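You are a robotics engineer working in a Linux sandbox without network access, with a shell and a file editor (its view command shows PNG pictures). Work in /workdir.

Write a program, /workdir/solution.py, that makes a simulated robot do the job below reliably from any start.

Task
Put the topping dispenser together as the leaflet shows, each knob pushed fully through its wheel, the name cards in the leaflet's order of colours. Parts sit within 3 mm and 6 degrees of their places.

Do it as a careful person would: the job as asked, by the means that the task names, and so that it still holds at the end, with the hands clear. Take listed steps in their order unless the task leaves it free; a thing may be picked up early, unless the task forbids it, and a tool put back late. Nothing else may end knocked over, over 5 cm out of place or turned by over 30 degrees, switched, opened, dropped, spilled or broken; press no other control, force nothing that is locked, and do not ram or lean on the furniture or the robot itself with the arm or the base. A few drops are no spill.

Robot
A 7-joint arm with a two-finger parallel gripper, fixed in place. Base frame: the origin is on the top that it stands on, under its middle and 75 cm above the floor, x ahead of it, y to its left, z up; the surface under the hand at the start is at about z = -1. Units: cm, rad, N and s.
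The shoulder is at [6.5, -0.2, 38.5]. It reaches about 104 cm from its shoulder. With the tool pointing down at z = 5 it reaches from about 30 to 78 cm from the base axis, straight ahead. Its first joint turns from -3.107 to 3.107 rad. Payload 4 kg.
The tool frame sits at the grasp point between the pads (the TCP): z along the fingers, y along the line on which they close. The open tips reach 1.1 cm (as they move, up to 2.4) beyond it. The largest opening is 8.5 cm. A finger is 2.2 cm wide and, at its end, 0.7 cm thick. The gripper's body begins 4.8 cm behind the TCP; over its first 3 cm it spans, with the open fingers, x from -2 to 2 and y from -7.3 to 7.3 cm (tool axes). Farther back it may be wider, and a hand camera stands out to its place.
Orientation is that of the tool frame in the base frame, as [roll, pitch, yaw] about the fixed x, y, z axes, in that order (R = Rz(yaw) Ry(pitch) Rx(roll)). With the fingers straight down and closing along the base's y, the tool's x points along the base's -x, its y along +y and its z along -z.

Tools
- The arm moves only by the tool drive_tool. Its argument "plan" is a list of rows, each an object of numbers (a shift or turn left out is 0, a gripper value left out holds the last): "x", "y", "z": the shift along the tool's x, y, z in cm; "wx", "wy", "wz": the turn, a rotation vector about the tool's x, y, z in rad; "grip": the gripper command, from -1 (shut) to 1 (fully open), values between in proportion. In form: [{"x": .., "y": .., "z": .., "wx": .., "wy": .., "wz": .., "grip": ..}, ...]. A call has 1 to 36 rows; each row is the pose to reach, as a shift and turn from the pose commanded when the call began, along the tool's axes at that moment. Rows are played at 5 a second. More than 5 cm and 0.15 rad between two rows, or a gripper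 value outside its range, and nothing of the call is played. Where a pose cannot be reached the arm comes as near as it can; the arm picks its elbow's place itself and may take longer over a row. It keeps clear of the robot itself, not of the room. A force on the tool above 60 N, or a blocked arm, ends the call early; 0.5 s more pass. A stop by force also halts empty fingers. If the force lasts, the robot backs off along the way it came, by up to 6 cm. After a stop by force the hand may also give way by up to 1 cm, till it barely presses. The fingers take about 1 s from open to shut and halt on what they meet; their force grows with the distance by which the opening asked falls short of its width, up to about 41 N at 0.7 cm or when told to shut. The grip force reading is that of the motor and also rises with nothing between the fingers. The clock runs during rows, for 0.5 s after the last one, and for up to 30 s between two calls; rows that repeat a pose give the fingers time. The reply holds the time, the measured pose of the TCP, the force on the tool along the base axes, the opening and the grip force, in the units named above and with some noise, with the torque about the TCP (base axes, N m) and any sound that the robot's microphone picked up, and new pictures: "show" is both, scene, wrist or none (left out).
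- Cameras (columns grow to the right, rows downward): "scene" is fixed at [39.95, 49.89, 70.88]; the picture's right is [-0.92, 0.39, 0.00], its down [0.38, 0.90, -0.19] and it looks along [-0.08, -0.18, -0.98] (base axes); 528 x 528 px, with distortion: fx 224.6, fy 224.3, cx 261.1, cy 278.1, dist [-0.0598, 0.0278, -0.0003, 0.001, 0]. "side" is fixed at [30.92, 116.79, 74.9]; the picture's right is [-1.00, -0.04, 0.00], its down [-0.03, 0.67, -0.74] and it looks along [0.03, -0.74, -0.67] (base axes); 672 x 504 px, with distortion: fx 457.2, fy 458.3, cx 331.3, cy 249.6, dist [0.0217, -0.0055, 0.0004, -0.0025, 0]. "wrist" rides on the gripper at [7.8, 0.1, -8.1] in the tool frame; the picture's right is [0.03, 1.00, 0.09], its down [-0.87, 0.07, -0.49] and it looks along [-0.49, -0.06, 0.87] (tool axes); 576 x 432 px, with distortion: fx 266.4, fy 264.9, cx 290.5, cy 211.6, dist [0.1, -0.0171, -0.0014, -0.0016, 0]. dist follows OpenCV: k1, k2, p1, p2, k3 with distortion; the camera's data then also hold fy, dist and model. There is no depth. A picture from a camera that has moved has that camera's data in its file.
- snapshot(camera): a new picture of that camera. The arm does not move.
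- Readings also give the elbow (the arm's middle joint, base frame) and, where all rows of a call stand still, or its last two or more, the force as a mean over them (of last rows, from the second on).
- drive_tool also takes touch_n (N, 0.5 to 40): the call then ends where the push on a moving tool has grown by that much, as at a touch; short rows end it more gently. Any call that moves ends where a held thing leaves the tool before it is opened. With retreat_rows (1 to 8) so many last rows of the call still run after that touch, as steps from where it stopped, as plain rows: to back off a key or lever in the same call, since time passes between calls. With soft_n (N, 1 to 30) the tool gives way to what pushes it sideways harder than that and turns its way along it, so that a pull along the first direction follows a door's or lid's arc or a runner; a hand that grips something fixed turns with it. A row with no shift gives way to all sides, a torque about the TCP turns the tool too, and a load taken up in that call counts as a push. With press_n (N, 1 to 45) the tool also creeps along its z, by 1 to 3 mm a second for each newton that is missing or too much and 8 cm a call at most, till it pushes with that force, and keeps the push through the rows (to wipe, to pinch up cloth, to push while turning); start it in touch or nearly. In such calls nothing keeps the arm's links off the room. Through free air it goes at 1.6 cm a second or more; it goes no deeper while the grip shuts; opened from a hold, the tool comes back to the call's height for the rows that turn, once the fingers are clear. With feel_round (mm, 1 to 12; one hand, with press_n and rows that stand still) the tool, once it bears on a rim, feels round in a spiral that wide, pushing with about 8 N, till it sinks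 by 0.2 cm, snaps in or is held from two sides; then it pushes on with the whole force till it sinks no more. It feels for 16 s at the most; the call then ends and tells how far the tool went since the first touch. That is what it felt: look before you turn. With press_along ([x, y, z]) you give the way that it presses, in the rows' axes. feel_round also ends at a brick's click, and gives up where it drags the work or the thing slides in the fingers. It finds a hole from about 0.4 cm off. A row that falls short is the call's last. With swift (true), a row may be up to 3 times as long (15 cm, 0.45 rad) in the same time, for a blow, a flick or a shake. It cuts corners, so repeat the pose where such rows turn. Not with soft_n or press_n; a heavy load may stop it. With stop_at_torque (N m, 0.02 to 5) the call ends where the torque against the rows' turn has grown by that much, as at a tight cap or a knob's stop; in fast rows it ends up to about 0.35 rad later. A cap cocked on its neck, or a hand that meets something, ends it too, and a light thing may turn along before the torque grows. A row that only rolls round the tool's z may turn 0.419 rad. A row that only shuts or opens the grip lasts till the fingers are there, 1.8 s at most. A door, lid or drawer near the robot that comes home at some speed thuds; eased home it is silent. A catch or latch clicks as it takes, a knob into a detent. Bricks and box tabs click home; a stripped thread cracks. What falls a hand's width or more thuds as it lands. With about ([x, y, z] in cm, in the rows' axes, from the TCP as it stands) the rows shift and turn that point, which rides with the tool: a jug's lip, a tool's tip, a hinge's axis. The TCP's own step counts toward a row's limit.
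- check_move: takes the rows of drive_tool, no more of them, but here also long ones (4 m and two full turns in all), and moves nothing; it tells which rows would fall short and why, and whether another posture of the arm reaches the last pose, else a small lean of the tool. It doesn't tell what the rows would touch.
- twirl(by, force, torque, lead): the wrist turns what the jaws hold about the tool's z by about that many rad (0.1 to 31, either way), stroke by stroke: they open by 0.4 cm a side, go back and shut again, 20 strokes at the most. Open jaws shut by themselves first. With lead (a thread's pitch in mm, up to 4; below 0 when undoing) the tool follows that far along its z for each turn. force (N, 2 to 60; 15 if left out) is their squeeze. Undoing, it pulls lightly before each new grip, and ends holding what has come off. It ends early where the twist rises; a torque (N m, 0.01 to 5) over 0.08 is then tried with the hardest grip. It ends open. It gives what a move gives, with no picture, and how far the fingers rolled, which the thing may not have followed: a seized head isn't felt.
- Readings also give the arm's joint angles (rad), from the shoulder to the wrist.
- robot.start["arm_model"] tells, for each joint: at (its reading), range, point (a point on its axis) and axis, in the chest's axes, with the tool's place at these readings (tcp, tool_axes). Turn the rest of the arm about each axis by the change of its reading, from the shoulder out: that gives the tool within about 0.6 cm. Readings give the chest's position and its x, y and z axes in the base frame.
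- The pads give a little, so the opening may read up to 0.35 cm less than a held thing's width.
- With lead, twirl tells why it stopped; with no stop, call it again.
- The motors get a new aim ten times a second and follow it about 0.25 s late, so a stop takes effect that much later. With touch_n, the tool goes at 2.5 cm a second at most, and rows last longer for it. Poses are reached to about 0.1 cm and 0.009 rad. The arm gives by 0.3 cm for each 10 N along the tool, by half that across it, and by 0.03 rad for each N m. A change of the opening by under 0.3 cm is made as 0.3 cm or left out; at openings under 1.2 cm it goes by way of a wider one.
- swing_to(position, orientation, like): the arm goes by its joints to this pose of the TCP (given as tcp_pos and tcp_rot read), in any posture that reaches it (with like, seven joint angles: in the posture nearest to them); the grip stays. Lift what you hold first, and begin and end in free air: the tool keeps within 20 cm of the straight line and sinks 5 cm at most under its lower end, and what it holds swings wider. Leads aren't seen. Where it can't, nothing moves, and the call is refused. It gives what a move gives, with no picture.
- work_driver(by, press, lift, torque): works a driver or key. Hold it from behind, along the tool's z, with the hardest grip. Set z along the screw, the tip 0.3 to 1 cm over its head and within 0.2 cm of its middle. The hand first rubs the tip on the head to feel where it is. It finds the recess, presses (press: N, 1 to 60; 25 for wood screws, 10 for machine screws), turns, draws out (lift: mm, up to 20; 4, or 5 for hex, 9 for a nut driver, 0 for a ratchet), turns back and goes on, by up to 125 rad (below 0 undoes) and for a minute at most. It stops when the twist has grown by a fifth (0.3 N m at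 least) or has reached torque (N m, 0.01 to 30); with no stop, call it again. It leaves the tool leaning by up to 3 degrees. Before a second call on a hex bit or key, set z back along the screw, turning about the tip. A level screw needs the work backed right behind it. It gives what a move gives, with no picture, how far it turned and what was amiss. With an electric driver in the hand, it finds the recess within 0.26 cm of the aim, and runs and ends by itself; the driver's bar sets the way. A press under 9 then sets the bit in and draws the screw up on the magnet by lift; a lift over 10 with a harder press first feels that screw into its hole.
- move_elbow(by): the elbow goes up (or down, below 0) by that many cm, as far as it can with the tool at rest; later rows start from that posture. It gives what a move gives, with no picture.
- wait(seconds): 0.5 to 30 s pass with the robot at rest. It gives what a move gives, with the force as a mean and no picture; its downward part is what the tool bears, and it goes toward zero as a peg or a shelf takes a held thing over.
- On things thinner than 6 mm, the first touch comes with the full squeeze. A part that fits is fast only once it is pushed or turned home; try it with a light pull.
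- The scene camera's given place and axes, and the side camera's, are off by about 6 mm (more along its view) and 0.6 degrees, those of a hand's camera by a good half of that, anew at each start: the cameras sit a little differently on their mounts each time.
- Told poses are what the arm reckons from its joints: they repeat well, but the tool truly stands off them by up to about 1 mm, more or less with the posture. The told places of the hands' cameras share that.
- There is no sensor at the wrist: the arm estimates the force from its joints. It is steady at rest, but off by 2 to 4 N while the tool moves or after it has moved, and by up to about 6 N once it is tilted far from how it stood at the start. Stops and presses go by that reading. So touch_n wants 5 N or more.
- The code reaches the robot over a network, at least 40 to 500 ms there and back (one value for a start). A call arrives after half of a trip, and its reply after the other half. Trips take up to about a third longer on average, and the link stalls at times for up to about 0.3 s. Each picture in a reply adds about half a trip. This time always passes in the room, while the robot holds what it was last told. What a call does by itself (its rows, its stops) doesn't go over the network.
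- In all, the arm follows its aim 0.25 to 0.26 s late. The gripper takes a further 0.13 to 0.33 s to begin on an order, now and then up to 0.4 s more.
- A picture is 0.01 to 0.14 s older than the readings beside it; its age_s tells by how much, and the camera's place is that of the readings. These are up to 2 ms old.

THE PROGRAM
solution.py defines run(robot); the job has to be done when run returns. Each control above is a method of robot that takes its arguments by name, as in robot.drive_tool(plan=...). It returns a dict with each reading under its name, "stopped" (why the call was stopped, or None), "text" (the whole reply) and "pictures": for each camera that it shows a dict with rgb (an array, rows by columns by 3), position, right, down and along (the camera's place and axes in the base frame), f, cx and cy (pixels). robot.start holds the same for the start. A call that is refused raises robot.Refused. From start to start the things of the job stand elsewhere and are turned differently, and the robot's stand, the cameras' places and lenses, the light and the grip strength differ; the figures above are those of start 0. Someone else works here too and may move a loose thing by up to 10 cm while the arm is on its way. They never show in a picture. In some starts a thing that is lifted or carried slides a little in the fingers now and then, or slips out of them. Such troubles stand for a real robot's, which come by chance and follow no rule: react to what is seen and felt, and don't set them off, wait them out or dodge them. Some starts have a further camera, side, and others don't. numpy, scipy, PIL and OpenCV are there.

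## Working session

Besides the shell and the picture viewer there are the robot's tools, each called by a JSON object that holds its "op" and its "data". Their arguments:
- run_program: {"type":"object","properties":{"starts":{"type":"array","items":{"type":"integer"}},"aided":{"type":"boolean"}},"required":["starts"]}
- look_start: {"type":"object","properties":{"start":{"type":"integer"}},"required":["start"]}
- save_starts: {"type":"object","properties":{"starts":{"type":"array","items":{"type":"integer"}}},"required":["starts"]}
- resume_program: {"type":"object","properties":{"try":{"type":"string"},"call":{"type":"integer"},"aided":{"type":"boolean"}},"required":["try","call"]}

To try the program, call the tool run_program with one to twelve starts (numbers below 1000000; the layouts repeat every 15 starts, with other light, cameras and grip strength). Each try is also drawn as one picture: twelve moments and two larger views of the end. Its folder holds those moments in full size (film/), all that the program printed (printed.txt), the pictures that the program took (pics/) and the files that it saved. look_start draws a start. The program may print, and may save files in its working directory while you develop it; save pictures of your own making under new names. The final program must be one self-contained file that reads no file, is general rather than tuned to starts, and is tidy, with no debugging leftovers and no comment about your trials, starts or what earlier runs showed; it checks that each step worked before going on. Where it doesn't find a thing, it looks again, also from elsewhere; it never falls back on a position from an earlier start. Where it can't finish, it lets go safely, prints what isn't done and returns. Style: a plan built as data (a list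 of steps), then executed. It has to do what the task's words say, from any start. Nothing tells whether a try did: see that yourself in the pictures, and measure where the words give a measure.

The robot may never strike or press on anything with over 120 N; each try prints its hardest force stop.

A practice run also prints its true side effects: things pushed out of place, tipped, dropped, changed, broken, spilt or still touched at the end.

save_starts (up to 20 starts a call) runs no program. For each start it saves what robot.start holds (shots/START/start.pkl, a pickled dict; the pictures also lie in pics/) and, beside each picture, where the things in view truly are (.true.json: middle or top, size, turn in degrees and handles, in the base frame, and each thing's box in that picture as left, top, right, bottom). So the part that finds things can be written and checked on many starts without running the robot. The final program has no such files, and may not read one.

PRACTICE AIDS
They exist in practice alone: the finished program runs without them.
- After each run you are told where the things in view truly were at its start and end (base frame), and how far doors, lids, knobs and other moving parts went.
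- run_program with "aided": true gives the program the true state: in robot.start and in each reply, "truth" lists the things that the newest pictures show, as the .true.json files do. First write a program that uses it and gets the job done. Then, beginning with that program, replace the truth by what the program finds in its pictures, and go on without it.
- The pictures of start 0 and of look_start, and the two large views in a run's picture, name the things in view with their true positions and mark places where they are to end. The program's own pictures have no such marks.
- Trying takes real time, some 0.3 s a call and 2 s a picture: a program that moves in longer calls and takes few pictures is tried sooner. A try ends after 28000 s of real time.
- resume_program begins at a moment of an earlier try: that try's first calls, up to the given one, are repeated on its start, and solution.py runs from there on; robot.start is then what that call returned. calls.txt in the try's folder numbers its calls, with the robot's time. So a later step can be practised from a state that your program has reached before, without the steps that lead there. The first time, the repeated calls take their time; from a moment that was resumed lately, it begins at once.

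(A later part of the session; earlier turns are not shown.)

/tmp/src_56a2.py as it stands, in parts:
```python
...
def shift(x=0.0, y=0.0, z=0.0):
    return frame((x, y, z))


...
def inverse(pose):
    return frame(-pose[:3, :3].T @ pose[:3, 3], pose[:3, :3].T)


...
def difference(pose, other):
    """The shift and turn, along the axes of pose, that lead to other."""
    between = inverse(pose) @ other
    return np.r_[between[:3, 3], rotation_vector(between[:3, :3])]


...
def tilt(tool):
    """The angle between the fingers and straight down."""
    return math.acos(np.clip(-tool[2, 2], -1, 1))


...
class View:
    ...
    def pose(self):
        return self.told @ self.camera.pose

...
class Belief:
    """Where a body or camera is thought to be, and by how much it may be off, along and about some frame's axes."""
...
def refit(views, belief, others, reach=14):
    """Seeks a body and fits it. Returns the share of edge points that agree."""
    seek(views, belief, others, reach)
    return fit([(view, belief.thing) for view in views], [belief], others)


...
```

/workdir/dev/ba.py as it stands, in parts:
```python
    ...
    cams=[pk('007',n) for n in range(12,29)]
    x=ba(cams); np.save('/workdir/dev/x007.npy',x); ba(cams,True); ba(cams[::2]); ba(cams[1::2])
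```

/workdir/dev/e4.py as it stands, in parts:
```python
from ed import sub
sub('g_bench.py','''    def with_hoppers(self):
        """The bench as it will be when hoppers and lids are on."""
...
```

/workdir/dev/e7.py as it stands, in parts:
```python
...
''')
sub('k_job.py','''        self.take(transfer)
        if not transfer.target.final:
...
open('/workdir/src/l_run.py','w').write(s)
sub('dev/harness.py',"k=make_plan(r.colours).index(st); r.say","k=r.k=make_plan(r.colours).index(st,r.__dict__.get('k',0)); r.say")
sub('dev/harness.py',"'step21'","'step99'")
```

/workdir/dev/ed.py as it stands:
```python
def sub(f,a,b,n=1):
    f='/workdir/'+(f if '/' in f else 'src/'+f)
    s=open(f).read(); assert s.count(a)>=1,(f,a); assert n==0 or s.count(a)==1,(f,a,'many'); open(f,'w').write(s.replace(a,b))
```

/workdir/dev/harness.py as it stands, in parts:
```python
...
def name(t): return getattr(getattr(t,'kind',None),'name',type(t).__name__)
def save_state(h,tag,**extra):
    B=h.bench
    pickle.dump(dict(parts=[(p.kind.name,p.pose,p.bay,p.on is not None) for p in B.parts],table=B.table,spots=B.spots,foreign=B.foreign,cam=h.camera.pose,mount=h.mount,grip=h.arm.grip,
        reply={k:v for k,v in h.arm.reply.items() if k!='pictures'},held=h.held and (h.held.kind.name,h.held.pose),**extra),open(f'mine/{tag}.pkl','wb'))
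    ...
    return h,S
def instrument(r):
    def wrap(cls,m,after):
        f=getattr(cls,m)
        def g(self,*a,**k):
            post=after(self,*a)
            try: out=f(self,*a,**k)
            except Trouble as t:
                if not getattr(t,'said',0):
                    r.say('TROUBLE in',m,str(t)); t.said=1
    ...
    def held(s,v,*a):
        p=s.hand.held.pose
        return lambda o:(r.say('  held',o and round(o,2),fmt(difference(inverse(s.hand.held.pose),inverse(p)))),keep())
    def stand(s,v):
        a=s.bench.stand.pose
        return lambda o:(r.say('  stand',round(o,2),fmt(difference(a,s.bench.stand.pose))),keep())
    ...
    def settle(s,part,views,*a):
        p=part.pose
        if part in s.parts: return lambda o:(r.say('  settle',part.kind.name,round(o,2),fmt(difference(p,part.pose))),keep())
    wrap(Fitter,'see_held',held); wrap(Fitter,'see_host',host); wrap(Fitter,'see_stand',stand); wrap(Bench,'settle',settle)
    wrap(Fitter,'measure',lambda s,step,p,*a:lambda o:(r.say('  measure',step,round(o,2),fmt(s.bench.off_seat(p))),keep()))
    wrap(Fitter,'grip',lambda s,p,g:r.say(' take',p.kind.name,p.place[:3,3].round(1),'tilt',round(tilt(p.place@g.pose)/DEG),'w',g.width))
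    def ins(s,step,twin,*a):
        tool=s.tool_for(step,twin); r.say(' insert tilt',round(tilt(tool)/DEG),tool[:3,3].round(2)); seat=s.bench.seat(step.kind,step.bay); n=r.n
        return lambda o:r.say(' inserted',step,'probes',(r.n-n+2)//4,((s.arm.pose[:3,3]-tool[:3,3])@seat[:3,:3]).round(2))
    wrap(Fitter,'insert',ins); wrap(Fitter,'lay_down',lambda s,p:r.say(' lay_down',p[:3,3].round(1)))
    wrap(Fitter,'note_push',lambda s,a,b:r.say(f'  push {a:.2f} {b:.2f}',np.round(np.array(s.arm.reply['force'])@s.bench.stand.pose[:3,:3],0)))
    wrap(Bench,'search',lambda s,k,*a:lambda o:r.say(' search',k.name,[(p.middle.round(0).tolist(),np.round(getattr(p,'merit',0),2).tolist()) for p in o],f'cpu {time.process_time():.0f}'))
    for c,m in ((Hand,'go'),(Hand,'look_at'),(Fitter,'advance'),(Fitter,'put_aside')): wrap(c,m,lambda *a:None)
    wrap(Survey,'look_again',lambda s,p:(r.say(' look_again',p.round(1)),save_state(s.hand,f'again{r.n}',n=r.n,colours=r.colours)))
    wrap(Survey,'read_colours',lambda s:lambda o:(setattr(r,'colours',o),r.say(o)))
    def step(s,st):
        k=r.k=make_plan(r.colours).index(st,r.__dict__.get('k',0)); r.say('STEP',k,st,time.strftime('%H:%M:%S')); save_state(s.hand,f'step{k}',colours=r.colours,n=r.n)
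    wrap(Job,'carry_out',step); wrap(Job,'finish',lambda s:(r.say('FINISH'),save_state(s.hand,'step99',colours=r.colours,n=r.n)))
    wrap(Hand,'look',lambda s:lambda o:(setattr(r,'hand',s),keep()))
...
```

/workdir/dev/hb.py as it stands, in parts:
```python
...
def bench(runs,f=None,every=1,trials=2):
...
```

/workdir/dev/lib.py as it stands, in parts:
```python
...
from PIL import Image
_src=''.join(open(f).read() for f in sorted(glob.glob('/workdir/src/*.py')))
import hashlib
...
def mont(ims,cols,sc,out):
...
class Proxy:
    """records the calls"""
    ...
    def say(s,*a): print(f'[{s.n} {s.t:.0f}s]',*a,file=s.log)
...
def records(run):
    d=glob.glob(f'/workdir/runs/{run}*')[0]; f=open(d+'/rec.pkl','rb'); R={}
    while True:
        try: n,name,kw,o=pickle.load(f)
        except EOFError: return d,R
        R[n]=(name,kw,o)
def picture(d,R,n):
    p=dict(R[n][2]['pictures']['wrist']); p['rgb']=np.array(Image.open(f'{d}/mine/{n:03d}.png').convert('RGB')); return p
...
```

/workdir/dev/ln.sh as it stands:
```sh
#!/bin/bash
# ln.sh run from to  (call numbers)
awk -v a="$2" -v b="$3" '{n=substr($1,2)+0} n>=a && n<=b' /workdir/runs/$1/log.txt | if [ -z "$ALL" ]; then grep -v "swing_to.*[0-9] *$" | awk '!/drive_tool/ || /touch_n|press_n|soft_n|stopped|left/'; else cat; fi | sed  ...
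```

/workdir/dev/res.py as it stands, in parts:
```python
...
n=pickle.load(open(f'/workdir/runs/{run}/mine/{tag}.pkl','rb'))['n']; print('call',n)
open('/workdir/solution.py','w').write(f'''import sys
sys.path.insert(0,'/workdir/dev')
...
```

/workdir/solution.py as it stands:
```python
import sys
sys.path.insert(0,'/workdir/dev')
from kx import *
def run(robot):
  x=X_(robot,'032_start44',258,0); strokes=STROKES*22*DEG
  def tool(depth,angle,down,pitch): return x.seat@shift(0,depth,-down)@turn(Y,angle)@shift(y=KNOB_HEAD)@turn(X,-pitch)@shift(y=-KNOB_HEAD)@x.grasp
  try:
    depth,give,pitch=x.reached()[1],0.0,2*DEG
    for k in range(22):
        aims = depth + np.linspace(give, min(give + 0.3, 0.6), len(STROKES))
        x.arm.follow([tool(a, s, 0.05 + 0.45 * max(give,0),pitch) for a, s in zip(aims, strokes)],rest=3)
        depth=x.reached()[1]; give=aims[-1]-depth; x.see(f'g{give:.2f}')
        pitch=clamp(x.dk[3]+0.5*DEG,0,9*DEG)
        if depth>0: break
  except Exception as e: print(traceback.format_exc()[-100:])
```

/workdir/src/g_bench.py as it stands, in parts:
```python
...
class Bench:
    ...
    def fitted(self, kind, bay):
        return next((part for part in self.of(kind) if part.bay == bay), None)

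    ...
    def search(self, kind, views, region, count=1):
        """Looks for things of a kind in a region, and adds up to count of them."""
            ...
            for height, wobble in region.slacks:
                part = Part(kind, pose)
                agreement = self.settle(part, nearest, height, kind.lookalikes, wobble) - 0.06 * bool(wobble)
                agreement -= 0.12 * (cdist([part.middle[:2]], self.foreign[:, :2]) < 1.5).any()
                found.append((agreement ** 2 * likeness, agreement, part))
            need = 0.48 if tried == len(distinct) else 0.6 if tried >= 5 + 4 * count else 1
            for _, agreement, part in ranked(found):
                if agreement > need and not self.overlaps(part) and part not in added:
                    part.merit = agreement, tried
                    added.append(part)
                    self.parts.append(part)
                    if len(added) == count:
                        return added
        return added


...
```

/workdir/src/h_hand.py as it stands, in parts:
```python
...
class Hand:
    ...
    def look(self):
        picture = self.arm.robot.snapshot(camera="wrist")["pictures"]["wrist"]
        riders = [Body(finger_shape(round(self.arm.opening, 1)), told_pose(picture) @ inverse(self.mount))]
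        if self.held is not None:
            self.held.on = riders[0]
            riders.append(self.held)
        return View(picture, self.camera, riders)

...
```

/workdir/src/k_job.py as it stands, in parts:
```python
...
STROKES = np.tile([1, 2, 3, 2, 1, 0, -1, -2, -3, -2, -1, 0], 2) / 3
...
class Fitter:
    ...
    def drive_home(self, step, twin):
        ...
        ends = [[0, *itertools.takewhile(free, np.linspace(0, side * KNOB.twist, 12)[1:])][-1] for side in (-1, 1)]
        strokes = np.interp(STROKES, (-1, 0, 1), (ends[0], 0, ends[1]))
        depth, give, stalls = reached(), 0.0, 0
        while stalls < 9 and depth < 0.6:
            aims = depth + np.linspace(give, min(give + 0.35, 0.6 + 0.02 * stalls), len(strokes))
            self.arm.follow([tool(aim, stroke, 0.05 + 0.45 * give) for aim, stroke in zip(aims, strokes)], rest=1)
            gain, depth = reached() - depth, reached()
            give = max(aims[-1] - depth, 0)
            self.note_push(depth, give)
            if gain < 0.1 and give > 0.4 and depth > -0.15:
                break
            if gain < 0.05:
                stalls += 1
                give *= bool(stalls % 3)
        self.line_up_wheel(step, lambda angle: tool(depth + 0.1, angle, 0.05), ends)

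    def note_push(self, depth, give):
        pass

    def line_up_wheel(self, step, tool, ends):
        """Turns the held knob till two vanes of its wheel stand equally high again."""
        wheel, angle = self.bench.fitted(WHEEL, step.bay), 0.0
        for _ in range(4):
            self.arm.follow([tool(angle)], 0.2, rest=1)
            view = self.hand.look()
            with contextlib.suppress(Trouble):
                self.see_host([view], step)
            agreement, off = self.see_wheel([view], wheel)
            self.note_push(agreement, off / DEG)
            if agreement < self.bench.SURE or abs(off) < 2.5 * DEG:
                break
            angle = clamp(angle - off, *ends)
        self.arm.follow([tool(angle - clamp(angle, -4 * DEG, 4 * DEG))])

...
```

```bash
cd /workdir/dev; python - <<'E'
from ed import *
sub('dev/harness.py','''    wrap(Fitter,'note_push',lambda s,a,b:r.say(f'  push {a:.2f} {b:.2f}',np.round(np.array(s.arm.reply['force'])@s.bench.stand.pose[:3,:3],0)))
''','''    def drive(s,step,twin):
        r.drive=(s,step,s.bench.seat(KNOB,step.bay),twin@inverse(s.hand.held.pose),[]); r.say(' drive tilt',round(tilt(s.arm.pose)/DEG))
        return lambda o:r.say(' driven',*r.drive[4])
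    def stroke(arm,way,*a):
        def post(o):
            s,step,seat,grasp,L=r.drive; d=[difference(seat,p@inverse(grasp))[1] for p in (arm.pose,arm.aim)]; f=np.array(arm.reply['force'])@seat[:3,:3]; t=f'{d[0]:.1f}:{-f[1]:.0f}'
            if len(L)%3==2:
                v=s.hand.look(); c=s.bench.fitted(CHUTE,step.bay); c0=c.pose
                refit([v],Belief(c,(0.1,0.1,0.03),(3,0.5,1.5),c.pose@shift(0,2.8,SPIGOT)),s.bench.parts,14); t+=f'(p{difference(c0,c.pose)[3]/DEG:.0f})'; c.pose=c0
            L.append(t); r.say(f'    drive_tool push {t} {d[1]-d[0]:.2f}')
        if len(way)==len(STROKES): return post
    wrap(Fitter,'drive_home',drive); wrap(Arm,'follow',stroke)
    wrap(Fitter,'see_wheel',lambda s,*a:lambda o:s.hand.held and r.say(f'  wheel {o[0]:.2f} {o[1]/DEG:.0f}'))
''')
sub('k_job.py','''    def note_push(self, depth, give):
        pass

''','')
sub('k_job.py','''            self.note_push(depth, give)
''','')
sub('k_job.py','''            self.note_push(agreement, off / DEG)
''','')
sub('g_bench.py','''                    part.merit = agreement, tried
''','')
sub('dev/harness.py','''        if part in s.parts: return''','''        if part not in s.parts: return lambda o:setattr(part,'merit',o)
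        return''')
E
cat > mk.py <<'E'
"""mk.py [final] : self-contained solution, instrumented unless final"""
import sys,glob,re
src=''.join(open(f).read() for f in sorted(glob.glob('/workdir/src/*.py')))
def cut(f,name):
    s=open('/workdir/dev/'+f).read(); m=re.search(r'^(def|class) '+name+r'\b.*?(?=^\S)',s+'\nX',re.S|re.M) ; a=m.start(); b=re.search(r'^\S',s[a+1:].split('\n',1)[1]+'\nX',re.M).start()
    return s[a:s.index('\n',a)+1+b]
if 'final' not in sys.argv:
    src+='\nimport os,pickle,time,traceback\nnp.set_printoptions(precision=3,suppress=True,linewidth=170)\n'+cut('lib.py','Proxy')+''.join(cut('harness.py',n) for n in ('fmt','save_state','instrument'))+'''
_run=run
def run(robot):
  r=Proxy(robot); r.colours=None; instrument(r)
  try: _run(r)
  except Exception as e:
    r.say(traceback.format_exc()); print(repr(e))
'''
open('/workdir/solution.py','w').write(src)
E
python mk.py; cd ..; python -c "import solution"; tail -75 solution.py | head -30 | cut -c1-100; nproc
```

```text
        def call(**kw):
            o=getattr(s.r,name)(**kw); s.n+=1; s.dump(name,kw,o); s.t=o.get('time',s.t)
            if name!='snapshot':
                s.say('   ',name,len(kw.get('plan',[])),{k:v for k,v in kw.items() if k!='plan'} or 
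            return o
        return call
def fmt(d): return ' '.join(f'{x:.2f}' for x in d[:3])+' / '+' '.join(f'{x/DEG:.1f}' for x in d[3:])
def save_state(h,tag,**extra):
    B=h.bench
    pickle.dump(dict(parts=[(p.kind.name,p.pose,p.bay,p.on is not None) for p in B.parts],table=B.ta
        reply={k:v for k,v in h.arm.reply.items() if k!='pictures'},held=h.held and (h.held.kind.nam
def instrument(r):
    def wrap(cls,m,after):
        f=getattr(cls,m)
        def g(self,*a,**k):
            post=after(self,*a)
            try: out=f(self,*a,**k)
            except Trouble as t:
                if not getattr(t,'said',0):
                    r.say('TROUBLE in',m,str(t)); t.said=1
                if m=='advance': print(f'[{r.n}] {a[0]}: {t}')
                raise
            if callable(post): post(out)
            return out
        setattr(cls,m,g)
    def keep():
        if os.path.exists(f'mine/{r.n:03d}.png'): save_state(r.hand,f'{r.n:03d}')
    def held(s,v,*a):
        p=s.hand.held.pose
        return lambda o:(r.say('  held',o and round(o,2),fmt(difference(inverse(s.hand.held.pose),in
2
```

{"op": "run_program", "data": {"starts": [38,40,41,42]}}

```text
start 38: the program ran to its end; ended at 2441 s after 1055 calls; force stops 0; side effects: none; picture: runs/038_start38/film.png
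truly, at the start (base frame, cm): topping dispenser stand middle [25.6, 26.0, 4.2], turned 114.0 degrees; crumb catcher middle [44.6, 28.8, 0.7], turned 100.0 degrees; granola name card middle [32.7, 64.7, 2.0], turned -89.0 degrees; wheel chute middle [16.2, 47.1, 3.2], turned 108.0 degrees; portion wheel middle [16.6, 67.1, 1.9], turned 78.0 degrees; dispenser knob middle [39.7, 49.7, 2.1], turned 91.0 degrees; topping hopper middle [50.6, -16.0, 5.6], turned 130.0 degrees; hopper lid middle [49.9, 2.3, 1.5], turned 111.0 degrees; raisins name card middle [32.9, 57.1, 2.0], turned -89.0 degrees; wheel chute middle [18.8, 56.7, 3.2], turned 121.0 degrees; portion wheel middle [51.4, 60.5, 1.9], turned 91.0 degrees; dispenser knob middle [38.9, 57.7, 2.1], turned 69.0 degrees; topping hopper middle [37.4, -18.0, 5.6], turned 74.0 degrees; hopper lid middle [39.0, -3.0, 1.5], turned 77.0 degrees; almonds name card middle [33.0, 49.5, 2.0], turned 91.0 degrees; wheel chute middle [50.4, 49.4, 3.2], turned 96.0 degrees
truly, at the end (base frame, cm): topping dispenser stand middle [25.4, 25.9, 4.2], turned 114.0 degrees; crumb catcher middle [36.5, 30.3, 1.0], turned 113.0 degrees; granola name card middle [34.2, 18.3, 8.2], turned 114.0 degrees; wheel chute middle [28.4, 15.7, 10.2], turned 114.0 degrees; portion wheel middle [28.5, 15.7, 12.0], turned 113.0 degrees; dispenser knob middle [25.6, 26.0, 12.0], turned 114.0 degrees; topping hopper middle [28.4, 15.8, 18.6], turned 114.0 degrees; hopper lid middle [28.3, 15.8, 25.2], turned 114.0 degrees; raisins name card middle [30.1, 27.9, 8.2], turned -66.0 degrees; wheel chute middle [24.1, 25.3, 10.2], turned 114.0 degrees; portion wheel middle [24.2, 25.4, 12.1], turned 114.0 degrees; dispenser knob middle [50.9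, 14.1, 3.7], turned 133.0 degrees; topping hopper middle [24.1, 25.4, 18.6], turned 113.0 degrees; hopper lid middle [24.2, 25.3, 25.2], turned 113.0 degrees; almonds name card middle [25.8, 37.5, 8.2], turned 114.0 degrees; wheel chute middle [48.5, 13.0, 3.4], turned 114.0 degrees
[102] crumb catcher (middle): it didn't go in
[168] crumb catcher (middle): it didn't go in
[188] crumb catcher (middle): it slipped out of the fingers
[259] crumb catcher (middle): it didn't go in
[325] crumb catcher (middle): it didn't go in
[587] knob (right): it slipped out of the fingers
[632] knob (right): it slipped out of the fingers
[717] knob (right): it can't be driven further
[733] knob (right): it can't be made out between the fingers
[752] knob (right): it isn't where it was
[764] knob (right): it isn't where it was
[773] knob (right): no grasp brings it there
[781] knob (right): no grasp brings it there
[789] knob (right): no grasp brings it there
[797] knob (right): no grasp brings it there
[880] lid (left): the fingers didn't close on it
[998] crumb catcher (middle): no grasp brings it there
[1007] crumb catcher (middle): no grasp brings it there
[1016] crumb catcher (middle): no grasp brings it there
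[1027] crumb catcher (middle): no grasp brings it there
Not done: crumb catcher (middle): no grasp brings it there.
Not done: knob (right): no grasp brings it there.
Not done: hopper (right): an earlier part is missing.
Not done: lid (right): an earlier part is missing.

start 40: the program ran to its end; ended at 1495 s after 577 calls; force stops 0; side effects: none; picture: runs/038_start40/film.png
truly, at the start (base frame, cm): topping dispenser stand middle [37.4, -6.7, 3.7], turned 56.0 degrees; crumb catcher middle [44.4, -25.1, 0.2], turned 39.0 degrees; granola name card middle [70.4, 9.6, 1.5], turned -150.0 degrees; wheel chute middle [64.5, -15.1, 2.7], turned 31.0 degrees; portion wheel middle [53.6, 9.7, 1.4], turned 13.0 degrees; dispenser knob middle [67.7, 1.1, 1.6], turned 39.0 degrees; topping hopper middle [19.7, -49.5, 5.1], turned 54.0 degrees; hopper lid middle [27.7, -40.9, 1.0], turned 31.0 degrees; raisins name card middle [77.0, 13.4, 1.5], turned -150.0 degrees; wheel chute middle [57.3, 19.1, 2.7], turned 48.0 degrees; portion wheel middle [74.0, -13.0, 1.4], turned 30.0 degrees; dispenser knob middle [73.8, 3.8, 1.6], turned 30.0 degrees; topping hopper middle [10.0, -40.4, 5.1], turned 24.0 degrees; hopper lid middle [18.6, -31.5, 1.0], turned 49.0 degrees; almonds name card middle [63.8, 5.8, 1.5], turned -150.0 degrees; wheel chute middle [72.9, 22.9, 2.7], turned 33.0 degrees
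truly, at the end (base frame, cm): topping dispenser stand middle [37.2, -6.6, 3.7], turned 56.0 degrees; crumb catcher middle [38.2, -7.3, 0.8], turned 56.0 degrees; granola name card middle [35.5, -18.2, 7.7], turned 56.0 degrees; wheel chute middle [36.1, -5.9, 9.7], turned 55.0 degrees; portion wheel middle [36.2, -5.9, 11.6], turned 56.0 degrees; dispenser knob middle [31.6, -15.4, 11.5], turned 55.0 degrees; topping hopper middle [30.3, -14.5, 18.1], turned 55.0 degrees; hopper lid middle [36.3, -5.8, 24.7], turned 56.0 degrees; raisins name card middle [41.4, -9.5, 7.7], turned 56.0 degrees; wheel chute middle [30.3, -14.6, 9.7], turned 55.0 degrees; portion wheel middle [30.3, -14.5, 11.5], turned 55.0 degrees; dispenser knob middle [37.5, -6.8, 11.5], turned 56.0 degrees; topping hopper middle [36.2, -5.9, 18.1], turned 56.0 degrees; hopper lid middle [30.4, -14.5, 24.7], turned 55.0 degrees; almonds name card middle [47.3, -0.8, 7.7], turned -124.0 degrees; wheel chute middle [42.1, 2.9, 9.7], turned 56.0 degrees

start 41: the program ran to its end; ended at 2087 s after 759 calls; force stops 0; side effects: none; picture: runs/038_start41/film.png
truly, at the start (base frame, cm): topping dispenser stand middle [29.0, -21.9, 3.5], turned 27.0 degrees; crumb catcher middle [37.2, -35.9, 0.0], turned 25.0 degrees; granola name card middle [62.2, -1.6, 1.3], turned -143.0 degrees; wheel chute middle [43.3, 2.0, 2.5], turned 35.0 degrees; portion wheel middle [78.5, -15.8, 1.2], turned 34.0 degrees; dispenser knob middle [54.0, -14.9, 1.4], turned -12.0 degrees; topping hopper middle [6.2, -56.2, 4.9], turned 22.0 degrees; hopper lid middle [16.1, -49.6, 0.8], turned 38.0 degrees; raisins name card middle [50.0, -10.7, 1.3], turned -143.0 degrees; wheel chute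 middle [53.8, 0.8, 2.5], turned 6.0 degrees; portion wheel middle [63.1, -22.3, 1.2], turned 45.0 degrees; dispenser knob middle [60.1, -11.4, 1.4], turned -31.0 degrees; topping hopper middle [0.0, -43.8, 4.9], turned 21.0 degrees; hopper lid middle [10.9, -39.1, 0.8], turned 27.0 degrees; almonds name card middle [56.1, -6.1, 1.3], turned -143.0 degrees; wheel chute middle [69.9, -19.7, 2.5], turned 24.0 degrees
truly, at the end (base frame, cm): topping dispenser stand middle [29.0, -21.8, 3.5], turned 27.0 degrees; crumb catcher middle [29.5, -22.9, 0.6], turned 27.0 degrees; granola name card middle [21.9, -31.2, 7.5], turned -153.0 degrees; wheel chute middle [28.4, -20.6, 9.5], turned 27.0 degrees; portion wheel middle [37.7, -15.9, 11.2], turned 27.0 degrees; dispenser knob middle [29.0, -22.0, 11.2], turned 27.0 degrees; topping hopper middle [28.4, -20.7, 17.9], turned 27.0 degrees; hopper lid middle [16.1, -49.6, 0.8], turned 38.0 degrees; raisins name card middle [31.3, -26.4, 7.5], turned -153.0 degrees; wheel chute middle [37.8, -15.9, 9.5], turned 27.0 degrees; portion wheel middle [48.2, 10.9, 4.0], turned -9.0 degrees; dispenser knob middle [59.3, 1.1, 0.3], turned -134.0 degrees; topping hopper middle [0.0, -43.8, 4.9], turned 21.0 degrees; hopper lid middle [28.5, -20.7, 24.5], turned 28.0 degrees; almonds name card middle [4.4, -54.9, -0.6], turned -153.0 degrees; wheel chute middle [48.1, 12.0, 2.6], turned 8.0 degrees
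[253] knob (left): it can't be driven further
[269] knob (left): it can't be made out between the fingers
[293] knob (left): it isn't where it was
[329] knob (left): its tip didn't find the hole
[363] knob (left): its tip didn't find the hole
[390] knob (left): it isn't where it was
[460] knob (left): its tip didn't find the hole
[543] knob (right): no grasp brings it there
[551] knob (right): no grasp brings it there
[559] knob (right): no grasp brings it there
[567] knob (right): no grasp brings it there
[679] teal card (right): it has slid too far in the fingers
[707] teal card (right): it isn't where it was
[716] teal card (right): no grasp brings it there
[724] teal card (right): no grasp brings it there
[732] teal card (right): no grasp brings it there
[740] teal card (right): no grasp brings it there
Not done: knob (left): its tip didn't find the hole.
Not done: knob (right): no grasp brings it there.
Not done: hopper (left): an earlier part is missing.
Not done: hopper (right): an earlier part is missing.
Not done: lid (left): an earlier part is missing.
Not done: lid (right): an earlier part is missing.
Not done: teal card (right): no grasp brings it there.

start 42: the program ran to its end; ended at 1891 s after 863 calls; force stops 0; side effects: none; picture: runs/038_start42/film.png
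truly, at the start (base frame, cm): topping dispenser stand middle [36.2, 3.7, 3.8], turned 40.0 degrees; crumb catcher middle [55.0, -9.5, 0.3], turned 55.0 degrees; granola name card middle [63.4, 36.0, 1.6], turned -124.0 degrees; wheel chute middle [74.6, 17.9, 2.8], turned 69.0 degrees; portion wheel middle [56.2, 40.6, 1.6], turned 50.0 degrees; dispenser knob middle [61.2, 20.5, 1.8], turned 56.0 degrees; topping hopper middle [31.1, -45.9, 5.3], turned 62.0 degrees; hopper lid middle [39.2, -33.6, 1.2], turned 49.0 degrees; raisins name card middle [59.2, 29.7, 1.6], turned 55.0 degrees; wheel chute middle [52.0, 33.2, 2.8], turned 47.0 degrees; portion wheel middle [82.0, 28.8, 1.6], turned 36.0 degrees; dispenser knob middle [64.8, 26.1, 1.8], turned 26.0 degrees; topping hopper middle [17.4, -35.4, 5.3], turned 73.0 degrees; hopper lid middle [28.7, -27.0, 1.2], turned 42.0 degrees; almonds name card middle [55.0, 23.4, 1.6], turned 56.0 degrees; wheel chute middle [69.9, 11.0, 2.8], turned 61.0 degrees
truly, at the end (base frame, cm): topping dispenser stand middle [36.1, 3.9, 3.8], turned 40.0 degrees; crumb catcher middle [36.9, 2.9, 0.9], turned 40.0 degrees; granola name card middle [31.5, -6.8, 7.8], turned 41.0 degrees; wheel chute middle [56.7, -9.3, 3.0], turned 41.0 degrees; portion wheel middle [27.4, -1.9, 11.7], turned 41.0 degrees; dispenser knob middle [28.4, -3.1, 11.6], turned 41.0 degrees; topping hopper middle [27.4, -2.0, 18.2], turned 40.0 degrees; hopper lid middle [39.2, -33.6, 1.2], turned 49.0 degrees; raisins name card middle [39.5, 0.0, 7.8], turned 41.0 degrees; wheel chute middle [27.4, -1.9, 9.8], turned 40.0 degrees; portion wheel middle [57.4, -10.2, 4.5], turned 83.0 degrees; dispenser knob middle [36.2, 3.7, 11.6], turned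 41.0 degrees; topping hopper middle [35.2, 5.0, 18.2], turned 41.0 degrees; hopper lid middle [35.3, 5.0, 24.8], turned 41.0 degrees; almonds name card middle [47.4, 6.9, 7.8], turned 40.0 degrees; wheel chute middle [35.2, 4.9, 9.8], turned 41.0 degrees
[167] chute (middle): it didn't go in
[235] chute (middle): it didn't go in
[305] chute (middle): it didn't go in
[434] knob (left): the fingers didn't close on it
[625] knob (right): it can't be driven further
[640] knob (right): it can't be made out between the fingers
[657] knob (right): no grasp brings it there
[665] knob (right): no grasp brings it there
[673] knob (right): no grasp brings it there
[681] knob (right): no grasp brings it there
Not done: knob (right): no grasp brings it there.
Not done: hopper (right): an earlier part is missing.
Not done: lid (right): an earlier part is missing.
```

```bash
cd /workdir/runs; for r in 38 40 41 42; do echo "== $r"; grep -E "STEP.*knob|drive tilt|driven|  wheel |measure knob|TROUBLE" 038_start$r/log.txt | awk '/STEP 8/{f=1} f' | sed 's/ [0-9]*s\]//; s/  */ /g; s/-0\.00/0/g; s/0\.\([0-9]\)/.\1/g' | awk '/TROUBLE/{c++} c<3' | cut -c1-230; done
```

```text
== 38
[452 STEP 8 knob (left) 13:15:43
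[466 drive tilt 0
[502 wheel .57 -4
[504 wheel .60 -2
[505 driven -5.2:3 -4.8:3 -4.6:4(p-1) -4.3:6 -4.1:3 -3.8:4(p-1) -3.6:5 -3.4:6 -3.2:6(p-2) -3.0:5 -2.8:5 -2.7:6(p-1) -2.4:5 -2.3:6 -2.1:5(p-1) -1.9:5 -1.7:6 -1.5:4(p-1) -1.3:5 -1.1:5 -.9:3(p-1) -.7:4 -.5:3 -.3:5(p-1) -.1:4 -.0:7
[510 measure knob (left) .65 -.07 -.13 -.10 / .5 -.2 .4
[510 STEP 9 knob (middle) 13:24:23
[525 drive tilt 2
[553 wheel .54 5
[555 wheel .58 3
[557 wheel .65 -1
[558 driven -5.1:3 -4.7:3 -4.5:4(p-1) -4.2:4 -3.8:4 -3.5:6(p-2) -3.3:4 -3.0:4 -2.7:3(p-2) -2.5:6 -2.2:6 -1.9:6(p-1) -1.6:4 -1.3:6 -1.1:2(p-1) -.8:4 -.5:5 -.2:4(p-1) -.0:7 -.0:8
[563 measure knob (middle) .66 .03 -.17 .00 / .2 -4.1 .1
[563 STEP 10 knob (right) 13:31:12
[577 drive tilt 1
[587 TROUBLE in follow it slipped out of the fingers
[591 measure knob (right) .67 .02 -4.22 -1.17 / 28.0 -3.4 .7
[593 measure knob (right) .65 .03 -4.22 -1.19 / 27.9 -3.1 1.0
[595 measure knob (right) .68 .03 -4.24 -1.19 / 28.2 -3.7 .7
[607 measure knob (right) .67 .04 -4.22 -1.26 / 26.8 -4.6 -.3
[613 measure knob (right) .69 .06 -4.22 -1.22 / 27.2 -4.9 -.1
[615 measure knob (right) .68 .05 -4.24 -1.23 / 27.5 -5.6 -.4
[621 drive tilt 1
[632 TROUBLE in follow it slipped out of the fingers
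[636 measure knob (right) .48 -.15 -3.91 -1.01 / 2.7 1.1 -1.7
[639 measure knob (right) .57 -.17 -3.89 -.94 / 2.6 4.9 -.8
[641 measure knob (right) .61 -.22 -3.92 -.98 / 21.1 8.9 .3
[653 measure knob (right) .64 -.28 -4.05 -.81 / 24.8 12.7 1.8
[659 measure knob (right) .65 -.19 -3.98 -.85 / 22.7 13.8 .4
[661 measure knob (right) .65 -.23 -4.00 -.88 / 23.1 16.7 1.2
[667 drive tilt 0
[705 wheel .68 20
[707 wheel .48 -1
[708 driven -3.7:-1 -3.4:-0 -3.2:6(p-4) -3.1:8 -2.9:6 -2.8:6(p-2) -2.6:5 -2.4:7 -2.2:7(p-1) -2.0:5 -1.9:7 -1.7:6(p-2) -1.5:5 -1.4:7 -1.2:5(p-1) -1.0:6 -.9:5 -.8:6(p-1) -.7:9 -.6:7 -.6:7(p-1) -.5:7 -.4:6 -.3:8(p-1) -.2:7 -.1:7 -.1:
[713 measure knob (right) .66 .11 -.37 -.06 / -.4 -16.3 -2.1
[715 measure knob (right) .72 .06 -.37 -.10 / .5 -17.3 -.5
[717 measure knob (right) .69 .05 -.40 -.15 / -.5 -19.5 -.4
== 40
[193 STEP 8 knob (left) 13:07:50
[207 drive tilt 1
[241 wheel .74 -0
[242 driven -5.1:5 -4.9:5 -4.6:5(p-0) -4.4:5 -4.1:6 -3.8:6(p-2) -3.6:6 -3.4:6 -3.2:6(p-1) -3.0:6 -2.8:5 -2.5:6(p-1) -2.3:7 -2.0:7 -1.8:5(p-1) -1.6:6 -1.4:6 -1.2:7(p-1) -.9:6 -.7:6 -.6:6(p-1) -.4:6 -.2:6 -.1:7(p-1)
[247 measure knob (left) .7 -.04 -.14 -.04 / .8 -.4 -1.2
[247 STEP 9 knob (middle) 13:17:04
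[262 drive tilt 2
[296 wheel .66 14
[298 wheel .59 3
[300 wheel .66 0
[301 driven -5.1:4 -4.9:6 -4.6:5(p-0) -4.3:6 -4.0:5 -3.7:7(p-1) -3.5:7 -3.3:6 -3.0:5(p-1) -2.8:6 -2.6:6 -2.4:6(p-1) -2.2:7 -2.0:8 -1.8:6(p-2) -1.6:6 -1.3:8 -1.1:6(p-2) -.8:5 -.6:6 -.4:5(p-2) -.2:5 -.0:7 .1:7(p-2)
[306 measure knob (middle) .7 .03 -.18 .00 / .2 -13.0 .1
[306 STEP 10 knob (right) 13:26:23
[322 drive tilt 9
[356 wheel .58 -14
[358 wheel .72 -3
[360 wheel .71 0
[361 driven -5.1:3 -4.9:5 -4.5:4(p-1) -4.2:5 -3.9:5 -3.6:6(p-3) -3.4:7 -3.2:6 -3.0:5(p-2) -2.7:5 -2.5:7 -2.3:6(p-2) -2.1:6 -1.9:7 -1.7:7(p-2) -1.5:6 -1.3:6 -1.1:6(p-2) -.9:6 -.6:6 -.4:7(p-2) -.2:6 -.1:5 .0:7(p-2)
[366 measure knob (right) .7 -.07 -.11 -.05 / 2.6 11.9 -.3
== 41
[191 STEP 8 knob (left) 13:08:42
[205 drive tilt 1
[239 wheel .52 3
[241 wheel .53 -1
[242 driven -5.2:5 -4.8:5 -4.6:6(p-0) -4.3:6 -4.0:7 -3.8:5(p-1) -3.6:6 -3.4:7 -3.1:8(p-1) -2.9:7 -2.7:8 -2.4:5(p-1) -2.2:6 -2.0:5 -1.8:8(p-1) -1.6:7 -1.4:6 -1.2:8(p-1) -1.0:6 -.8:8 -.6:7(p-0) -.4:6 -.2:6 -.1:8(p-1)
[247 measure knob (left) .65 .06 -.26 -.12 / .5 1.5 -1.0
[251 measure knob (left) .63 .01 -.23 -.12 / 1.0 2.9 -.2
[253 measure knob (left) .65 .01 -.25 -.14 / .6 2.3 .0
[253 TROUBLE in advance it can't be driven further
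[269 TROUBLE in see_held it can't be made out between the fingers
== 42
[428 STEP 8 knob (left) 13:14:36
[434 TROUBLE in grip the fingers didn't close on it
[457 drive tilt 19
[484 wheel .56 4
[486 wheel .76 3
[488 wheel .76 1
[489 driven -5.1:2 -4.8:5 -4.5:4(p-0) -4.2:7 -3.8:7 -3.5:6(p-2) -3.2:5 -2.8:8 -2.5:8(p-2) -2.2:8 -1.8:6 -1.5:5(p-3) -1.2:6 -.9:7 -.6:7(p-3) -.3:8 .0:7 .2:10(p-3) .3:10
[495 measure knob (left) .65 .04 -.08 0 / .4 -3.4 .1
[495 STEP 9 knob (middle) 13:21:43
[510 drive tilt 8
[538 wheel .50 13
[540 wheel .60 1
[541 driven -5.0:3 -4.7:4 -4.5:5(p-0) -4.1:7 -3.8:8 -3.6:7(p-1) -3.3:8 -3.0:6 -2.7:6(p-1) -2.4:6 -2.1:7 -1.9:6(p-1) -1.6:7 -1.3:6 -1.0:7(p-1) -.8:7 -.5:6 -.2:6(p-1) -.1:8 .0:8
[546 measure knob (middle) .72 -.08 -.04 -.08 / 1.5 -9.8 1.1
[546 STEP 10 knob (right) 13:28:52
[561 drive tilt 8
[609 wheel .48 -7
[611 wheel .42 -4
[612 driven -5.0:3 -4.8:5 -4.6:6(p-1) -4.3:6 -4.0:5 -3.8:4(p-2) -3.6:5 -3.4:5 -3.2:5(p-1) -3.0:5 -2.8:6 -2.6:5(p-2) -2.4:6 -2.2:5 -2.1:6(p-1) -1.9:5 -1.8:6 -1.6:5(p-1) -1.4:5 -1.3:6 -1.1:6(p-1) -.9:6 -.8:7 -.6:6(p-1) -.5:5 -.3:6 -
[617 measure knob (right) .75 .06 -.44 -.08 / 1.9 2.7 .3
[623 measure knob (right) .73 .01 -.40 -.06 / 4.3 3.1 .8
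[625 measure knob (right) .76 .02 -.42 -.08 / 4.3 3.4 .9
[625 TROUBLE in advance it can't be driven further
```

```bash
cd /workdir/dev; f(){ ALL=1 ./ln.sh $@ | grep -v "swing_to\|^\[[0-9]* 25 " | sed 's/0\.\([0-9]\)/.\1/g' | cut -c1-100; }; f 038_start41 232 244; echo; f 038_start42 600 614; echo; ALL=1 ./ln.sh 038_start38 563 588 | grep -v "swing_to"| sed 's/0\.\([0-9]\)/.\1/g' | cut -c1-100
```

```text
[233 push -.6:7(p-0) .39
[234 push -.4:6 .39
[235 push -.2:6 .41
[237 push -.1:8(p-1) .52
[238 4 [ 21.18 -29.75 14.41] F [4.6, -2.6, .5] w 1.93 22.7 
[239 stand .58 .03 -.03 0 / 0 .0 -.4
[239 host .73 -.14 .09 0 / -.1 -.1 .8
[239 wheel .52 3
[240 2 [ 21.02 -29.86 14.42] F [2.7, -3.8, 1.2] w 1.93 22.3 
[241 stand .64 -.04 .05 0 / 0 0 .2
[241 host .74 .02 .01 0 / 0 -.1 -.1
[241 wheel .53 -1
[242 1 [ 21.19 -29.76 14.4 ] F [4.1, -3.3, 1.1] w 1.93 21.9 
[242 driven -5.2:5 -4.8:5 -4.6:6(p-0) -4.3:6 -4.0:7 -3.8:5(p-1) -3.6:6 -3.4:7 -3.1:8(p-1) -2.9:7 -2.
[243 2 [ 21.21 -29.72 14.46] F [2.8, -3.0, 2.3] w 2.32 0 
[244 5 [ 21.16 -29.46 21.41] F [1.1, -2.2, .1] w 2.32 .1 

[601 push -.2:5(p-2) .26
[602 push -.2:10 .57
[603 push -.2:10 .71
[605 push -.2:11(p-3) .69
[606 push -.2:5 .31
[607 push -.1:10 .63
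[608 4 [46.25 7.46 14.84] F [2.7, -3.0, .1] w 1.93 31.1 
[609 stand .85 .02 .05 0 / 0 0 .3
[609 host .83 -.02 .30 0 / -.1 0 -.2
[609 wheel .48 -7
[610 4 [46.56 7.75 14.9 ] F [2.4, -3.5, .3] w 1.93 31.0 
[611 stand .63 0 -.01 0 / 0 0 .0
[611 host .77 .01 .01 0 / 0 .1 -.3
[611 wheel .42 -4
[612 1 [46.42 7.62 14.86] F [3.9, -2.1, -.3] w 1.93 31.2 
[612 driven -5.0:3 -4.8:5 -4.6:6(p-1) -4.3:6 -4.0:5 -3.8:4(p-2) -3.6:5 -3.4:5 -3.2:5(p-1) -3.0:5 -2.
[613 2 [46.41 7.62 14.85] F [1.9, .7, -1.2] w 2.27 .1 
[614 5 [45.72 7.37 21.74] F [.5, 2.8, -1.3] w 2.27 .1 

[563 stand .91 .03 .02 0 / 0 0 -.0
[563 host .9 .12 -.09 0 / 0 0 -.1
[563 measure knob (middle) .66 .03 -.17 0 / .2 -4.1 .1
[563 STEP 10 knob (right) 13:31:12
[563 take knob [38.8 58. 2.1] tilt 1 w 1.95
[564 2 [26.42 2.35 24.09] F [-1.1, -.6, -2.8] w 3.14 .1 
[566 settle knob .8 .01 -.04 0 / .8 0 -1.3
[567 3 t9 [41.94 56.65 5.2 ] F [-.2, 1.7, 1.4] w 3.14 0 
[568 2 [42.03 56.66 5.28] F [-.4, 2.1, 1.6] w 1.91 2.3 
[569 5 [42.05 56.66 7.76] F [.0, -.6, -1.6] w 1.91 19.9 
[570 held .68 .03 0 0 / -.2 .1 .3
[571 2 [42.05 56.65 12.99] F [-1.5, .0, -1.3] w 1.91 2.2 
[573 held .71 .07 .01 .27 / 0 -.7 -.0
[573 stand .89 -.07 -.02 0 / 0 0 .0
[573 host .81 .02 -.12 0 / .1 0 -.1
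[574 3 t9 [3.27 39.37 15.42] F [-1.1, .7, -.5] w 1.88 2.6 
[575 held .75 .02 .01 0 / .1 -.3 -.1
[575 stand .82 -.01 .02 0 / 0 0 .0
[575 host .85 -.01 0 0 / 0 0 .2
[576 8 [29.41 39.02 15.44] F [.2, -.3, .3] w 1.88 2.3 
[577 held .77 .02 0 0 / 0 -.4 -.0
[577 stand .76 -.02 -.04 0 / 0 0 .0
[577 host .8 .01 -.01 0 / 0 .1 -.0
[577 drive tilt 1
[578 25 [28.97 38.82 15.48] F [3.4, .3, -1.2] w 1.91 2.6 
[578 push -5.0:3 .12
[579 25 [28.62 38.68 15.38] F [1.0, 2.3, .1] w 1.91 21.3 
[579 push -4.7:2 .12
[580 25 [28.24 38.53 15.37] F [2.5, 1.9, 1.5] w 1.91 21.4 
[581 push -4.3:3(p-8) .06
[582 25 [27.99 38.37 15.4 ] F [3.4, 2.3, -.6] w 1.91 2.9 
[582 push -4.0:4 .12
[583 25 [27.75 38.26 15.45] F [5.0, 1.5, 2.1] w 1.91 21.4 
[583 push -3.7:5 .21
[584 25 [27.51 38.13 15.46] F [5.4, 2.0, 2.4] w 1.95 2.9 
[585 push -3.4:6(p-6) .29
[586 25 [27.38 38.16 15.5 ] F [7.6, 2.8, 2.2] w 1.91 2.7 
[586 push -3.4:8 .50
[587 25 [27.22 37.11 14.9 ] F [.1, -.6, -2.4] w .99 0 stopped in row 11: the held thing left the too
[587 TROUBLE in follow it slipped out of the fingers
```

```bash
cd /workdir/dev; python - <<'E'
from harness import *
ims=[]
for run,ns in (('038_start38',(577,581,585,588)),('038_start41',(237,241,245)),('038_start42',(609,615))):
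    d,R=records(run)
    for n in ns:
        while R[n][0]!='snapshot': n+=1
        im=picture(d,R,n)['rgb'][110:350,0:400] ; im=np.ascontiguousarray((255*(im/255.)**0.7).astype(np.uint8)); cv2.putText(im,f'{run} {n}',(5,14),0,0.45,(255,0,255),1); ims.append(im)
mont(ims,3,1.15,'a.png')
E
```

```text
(no output)
```

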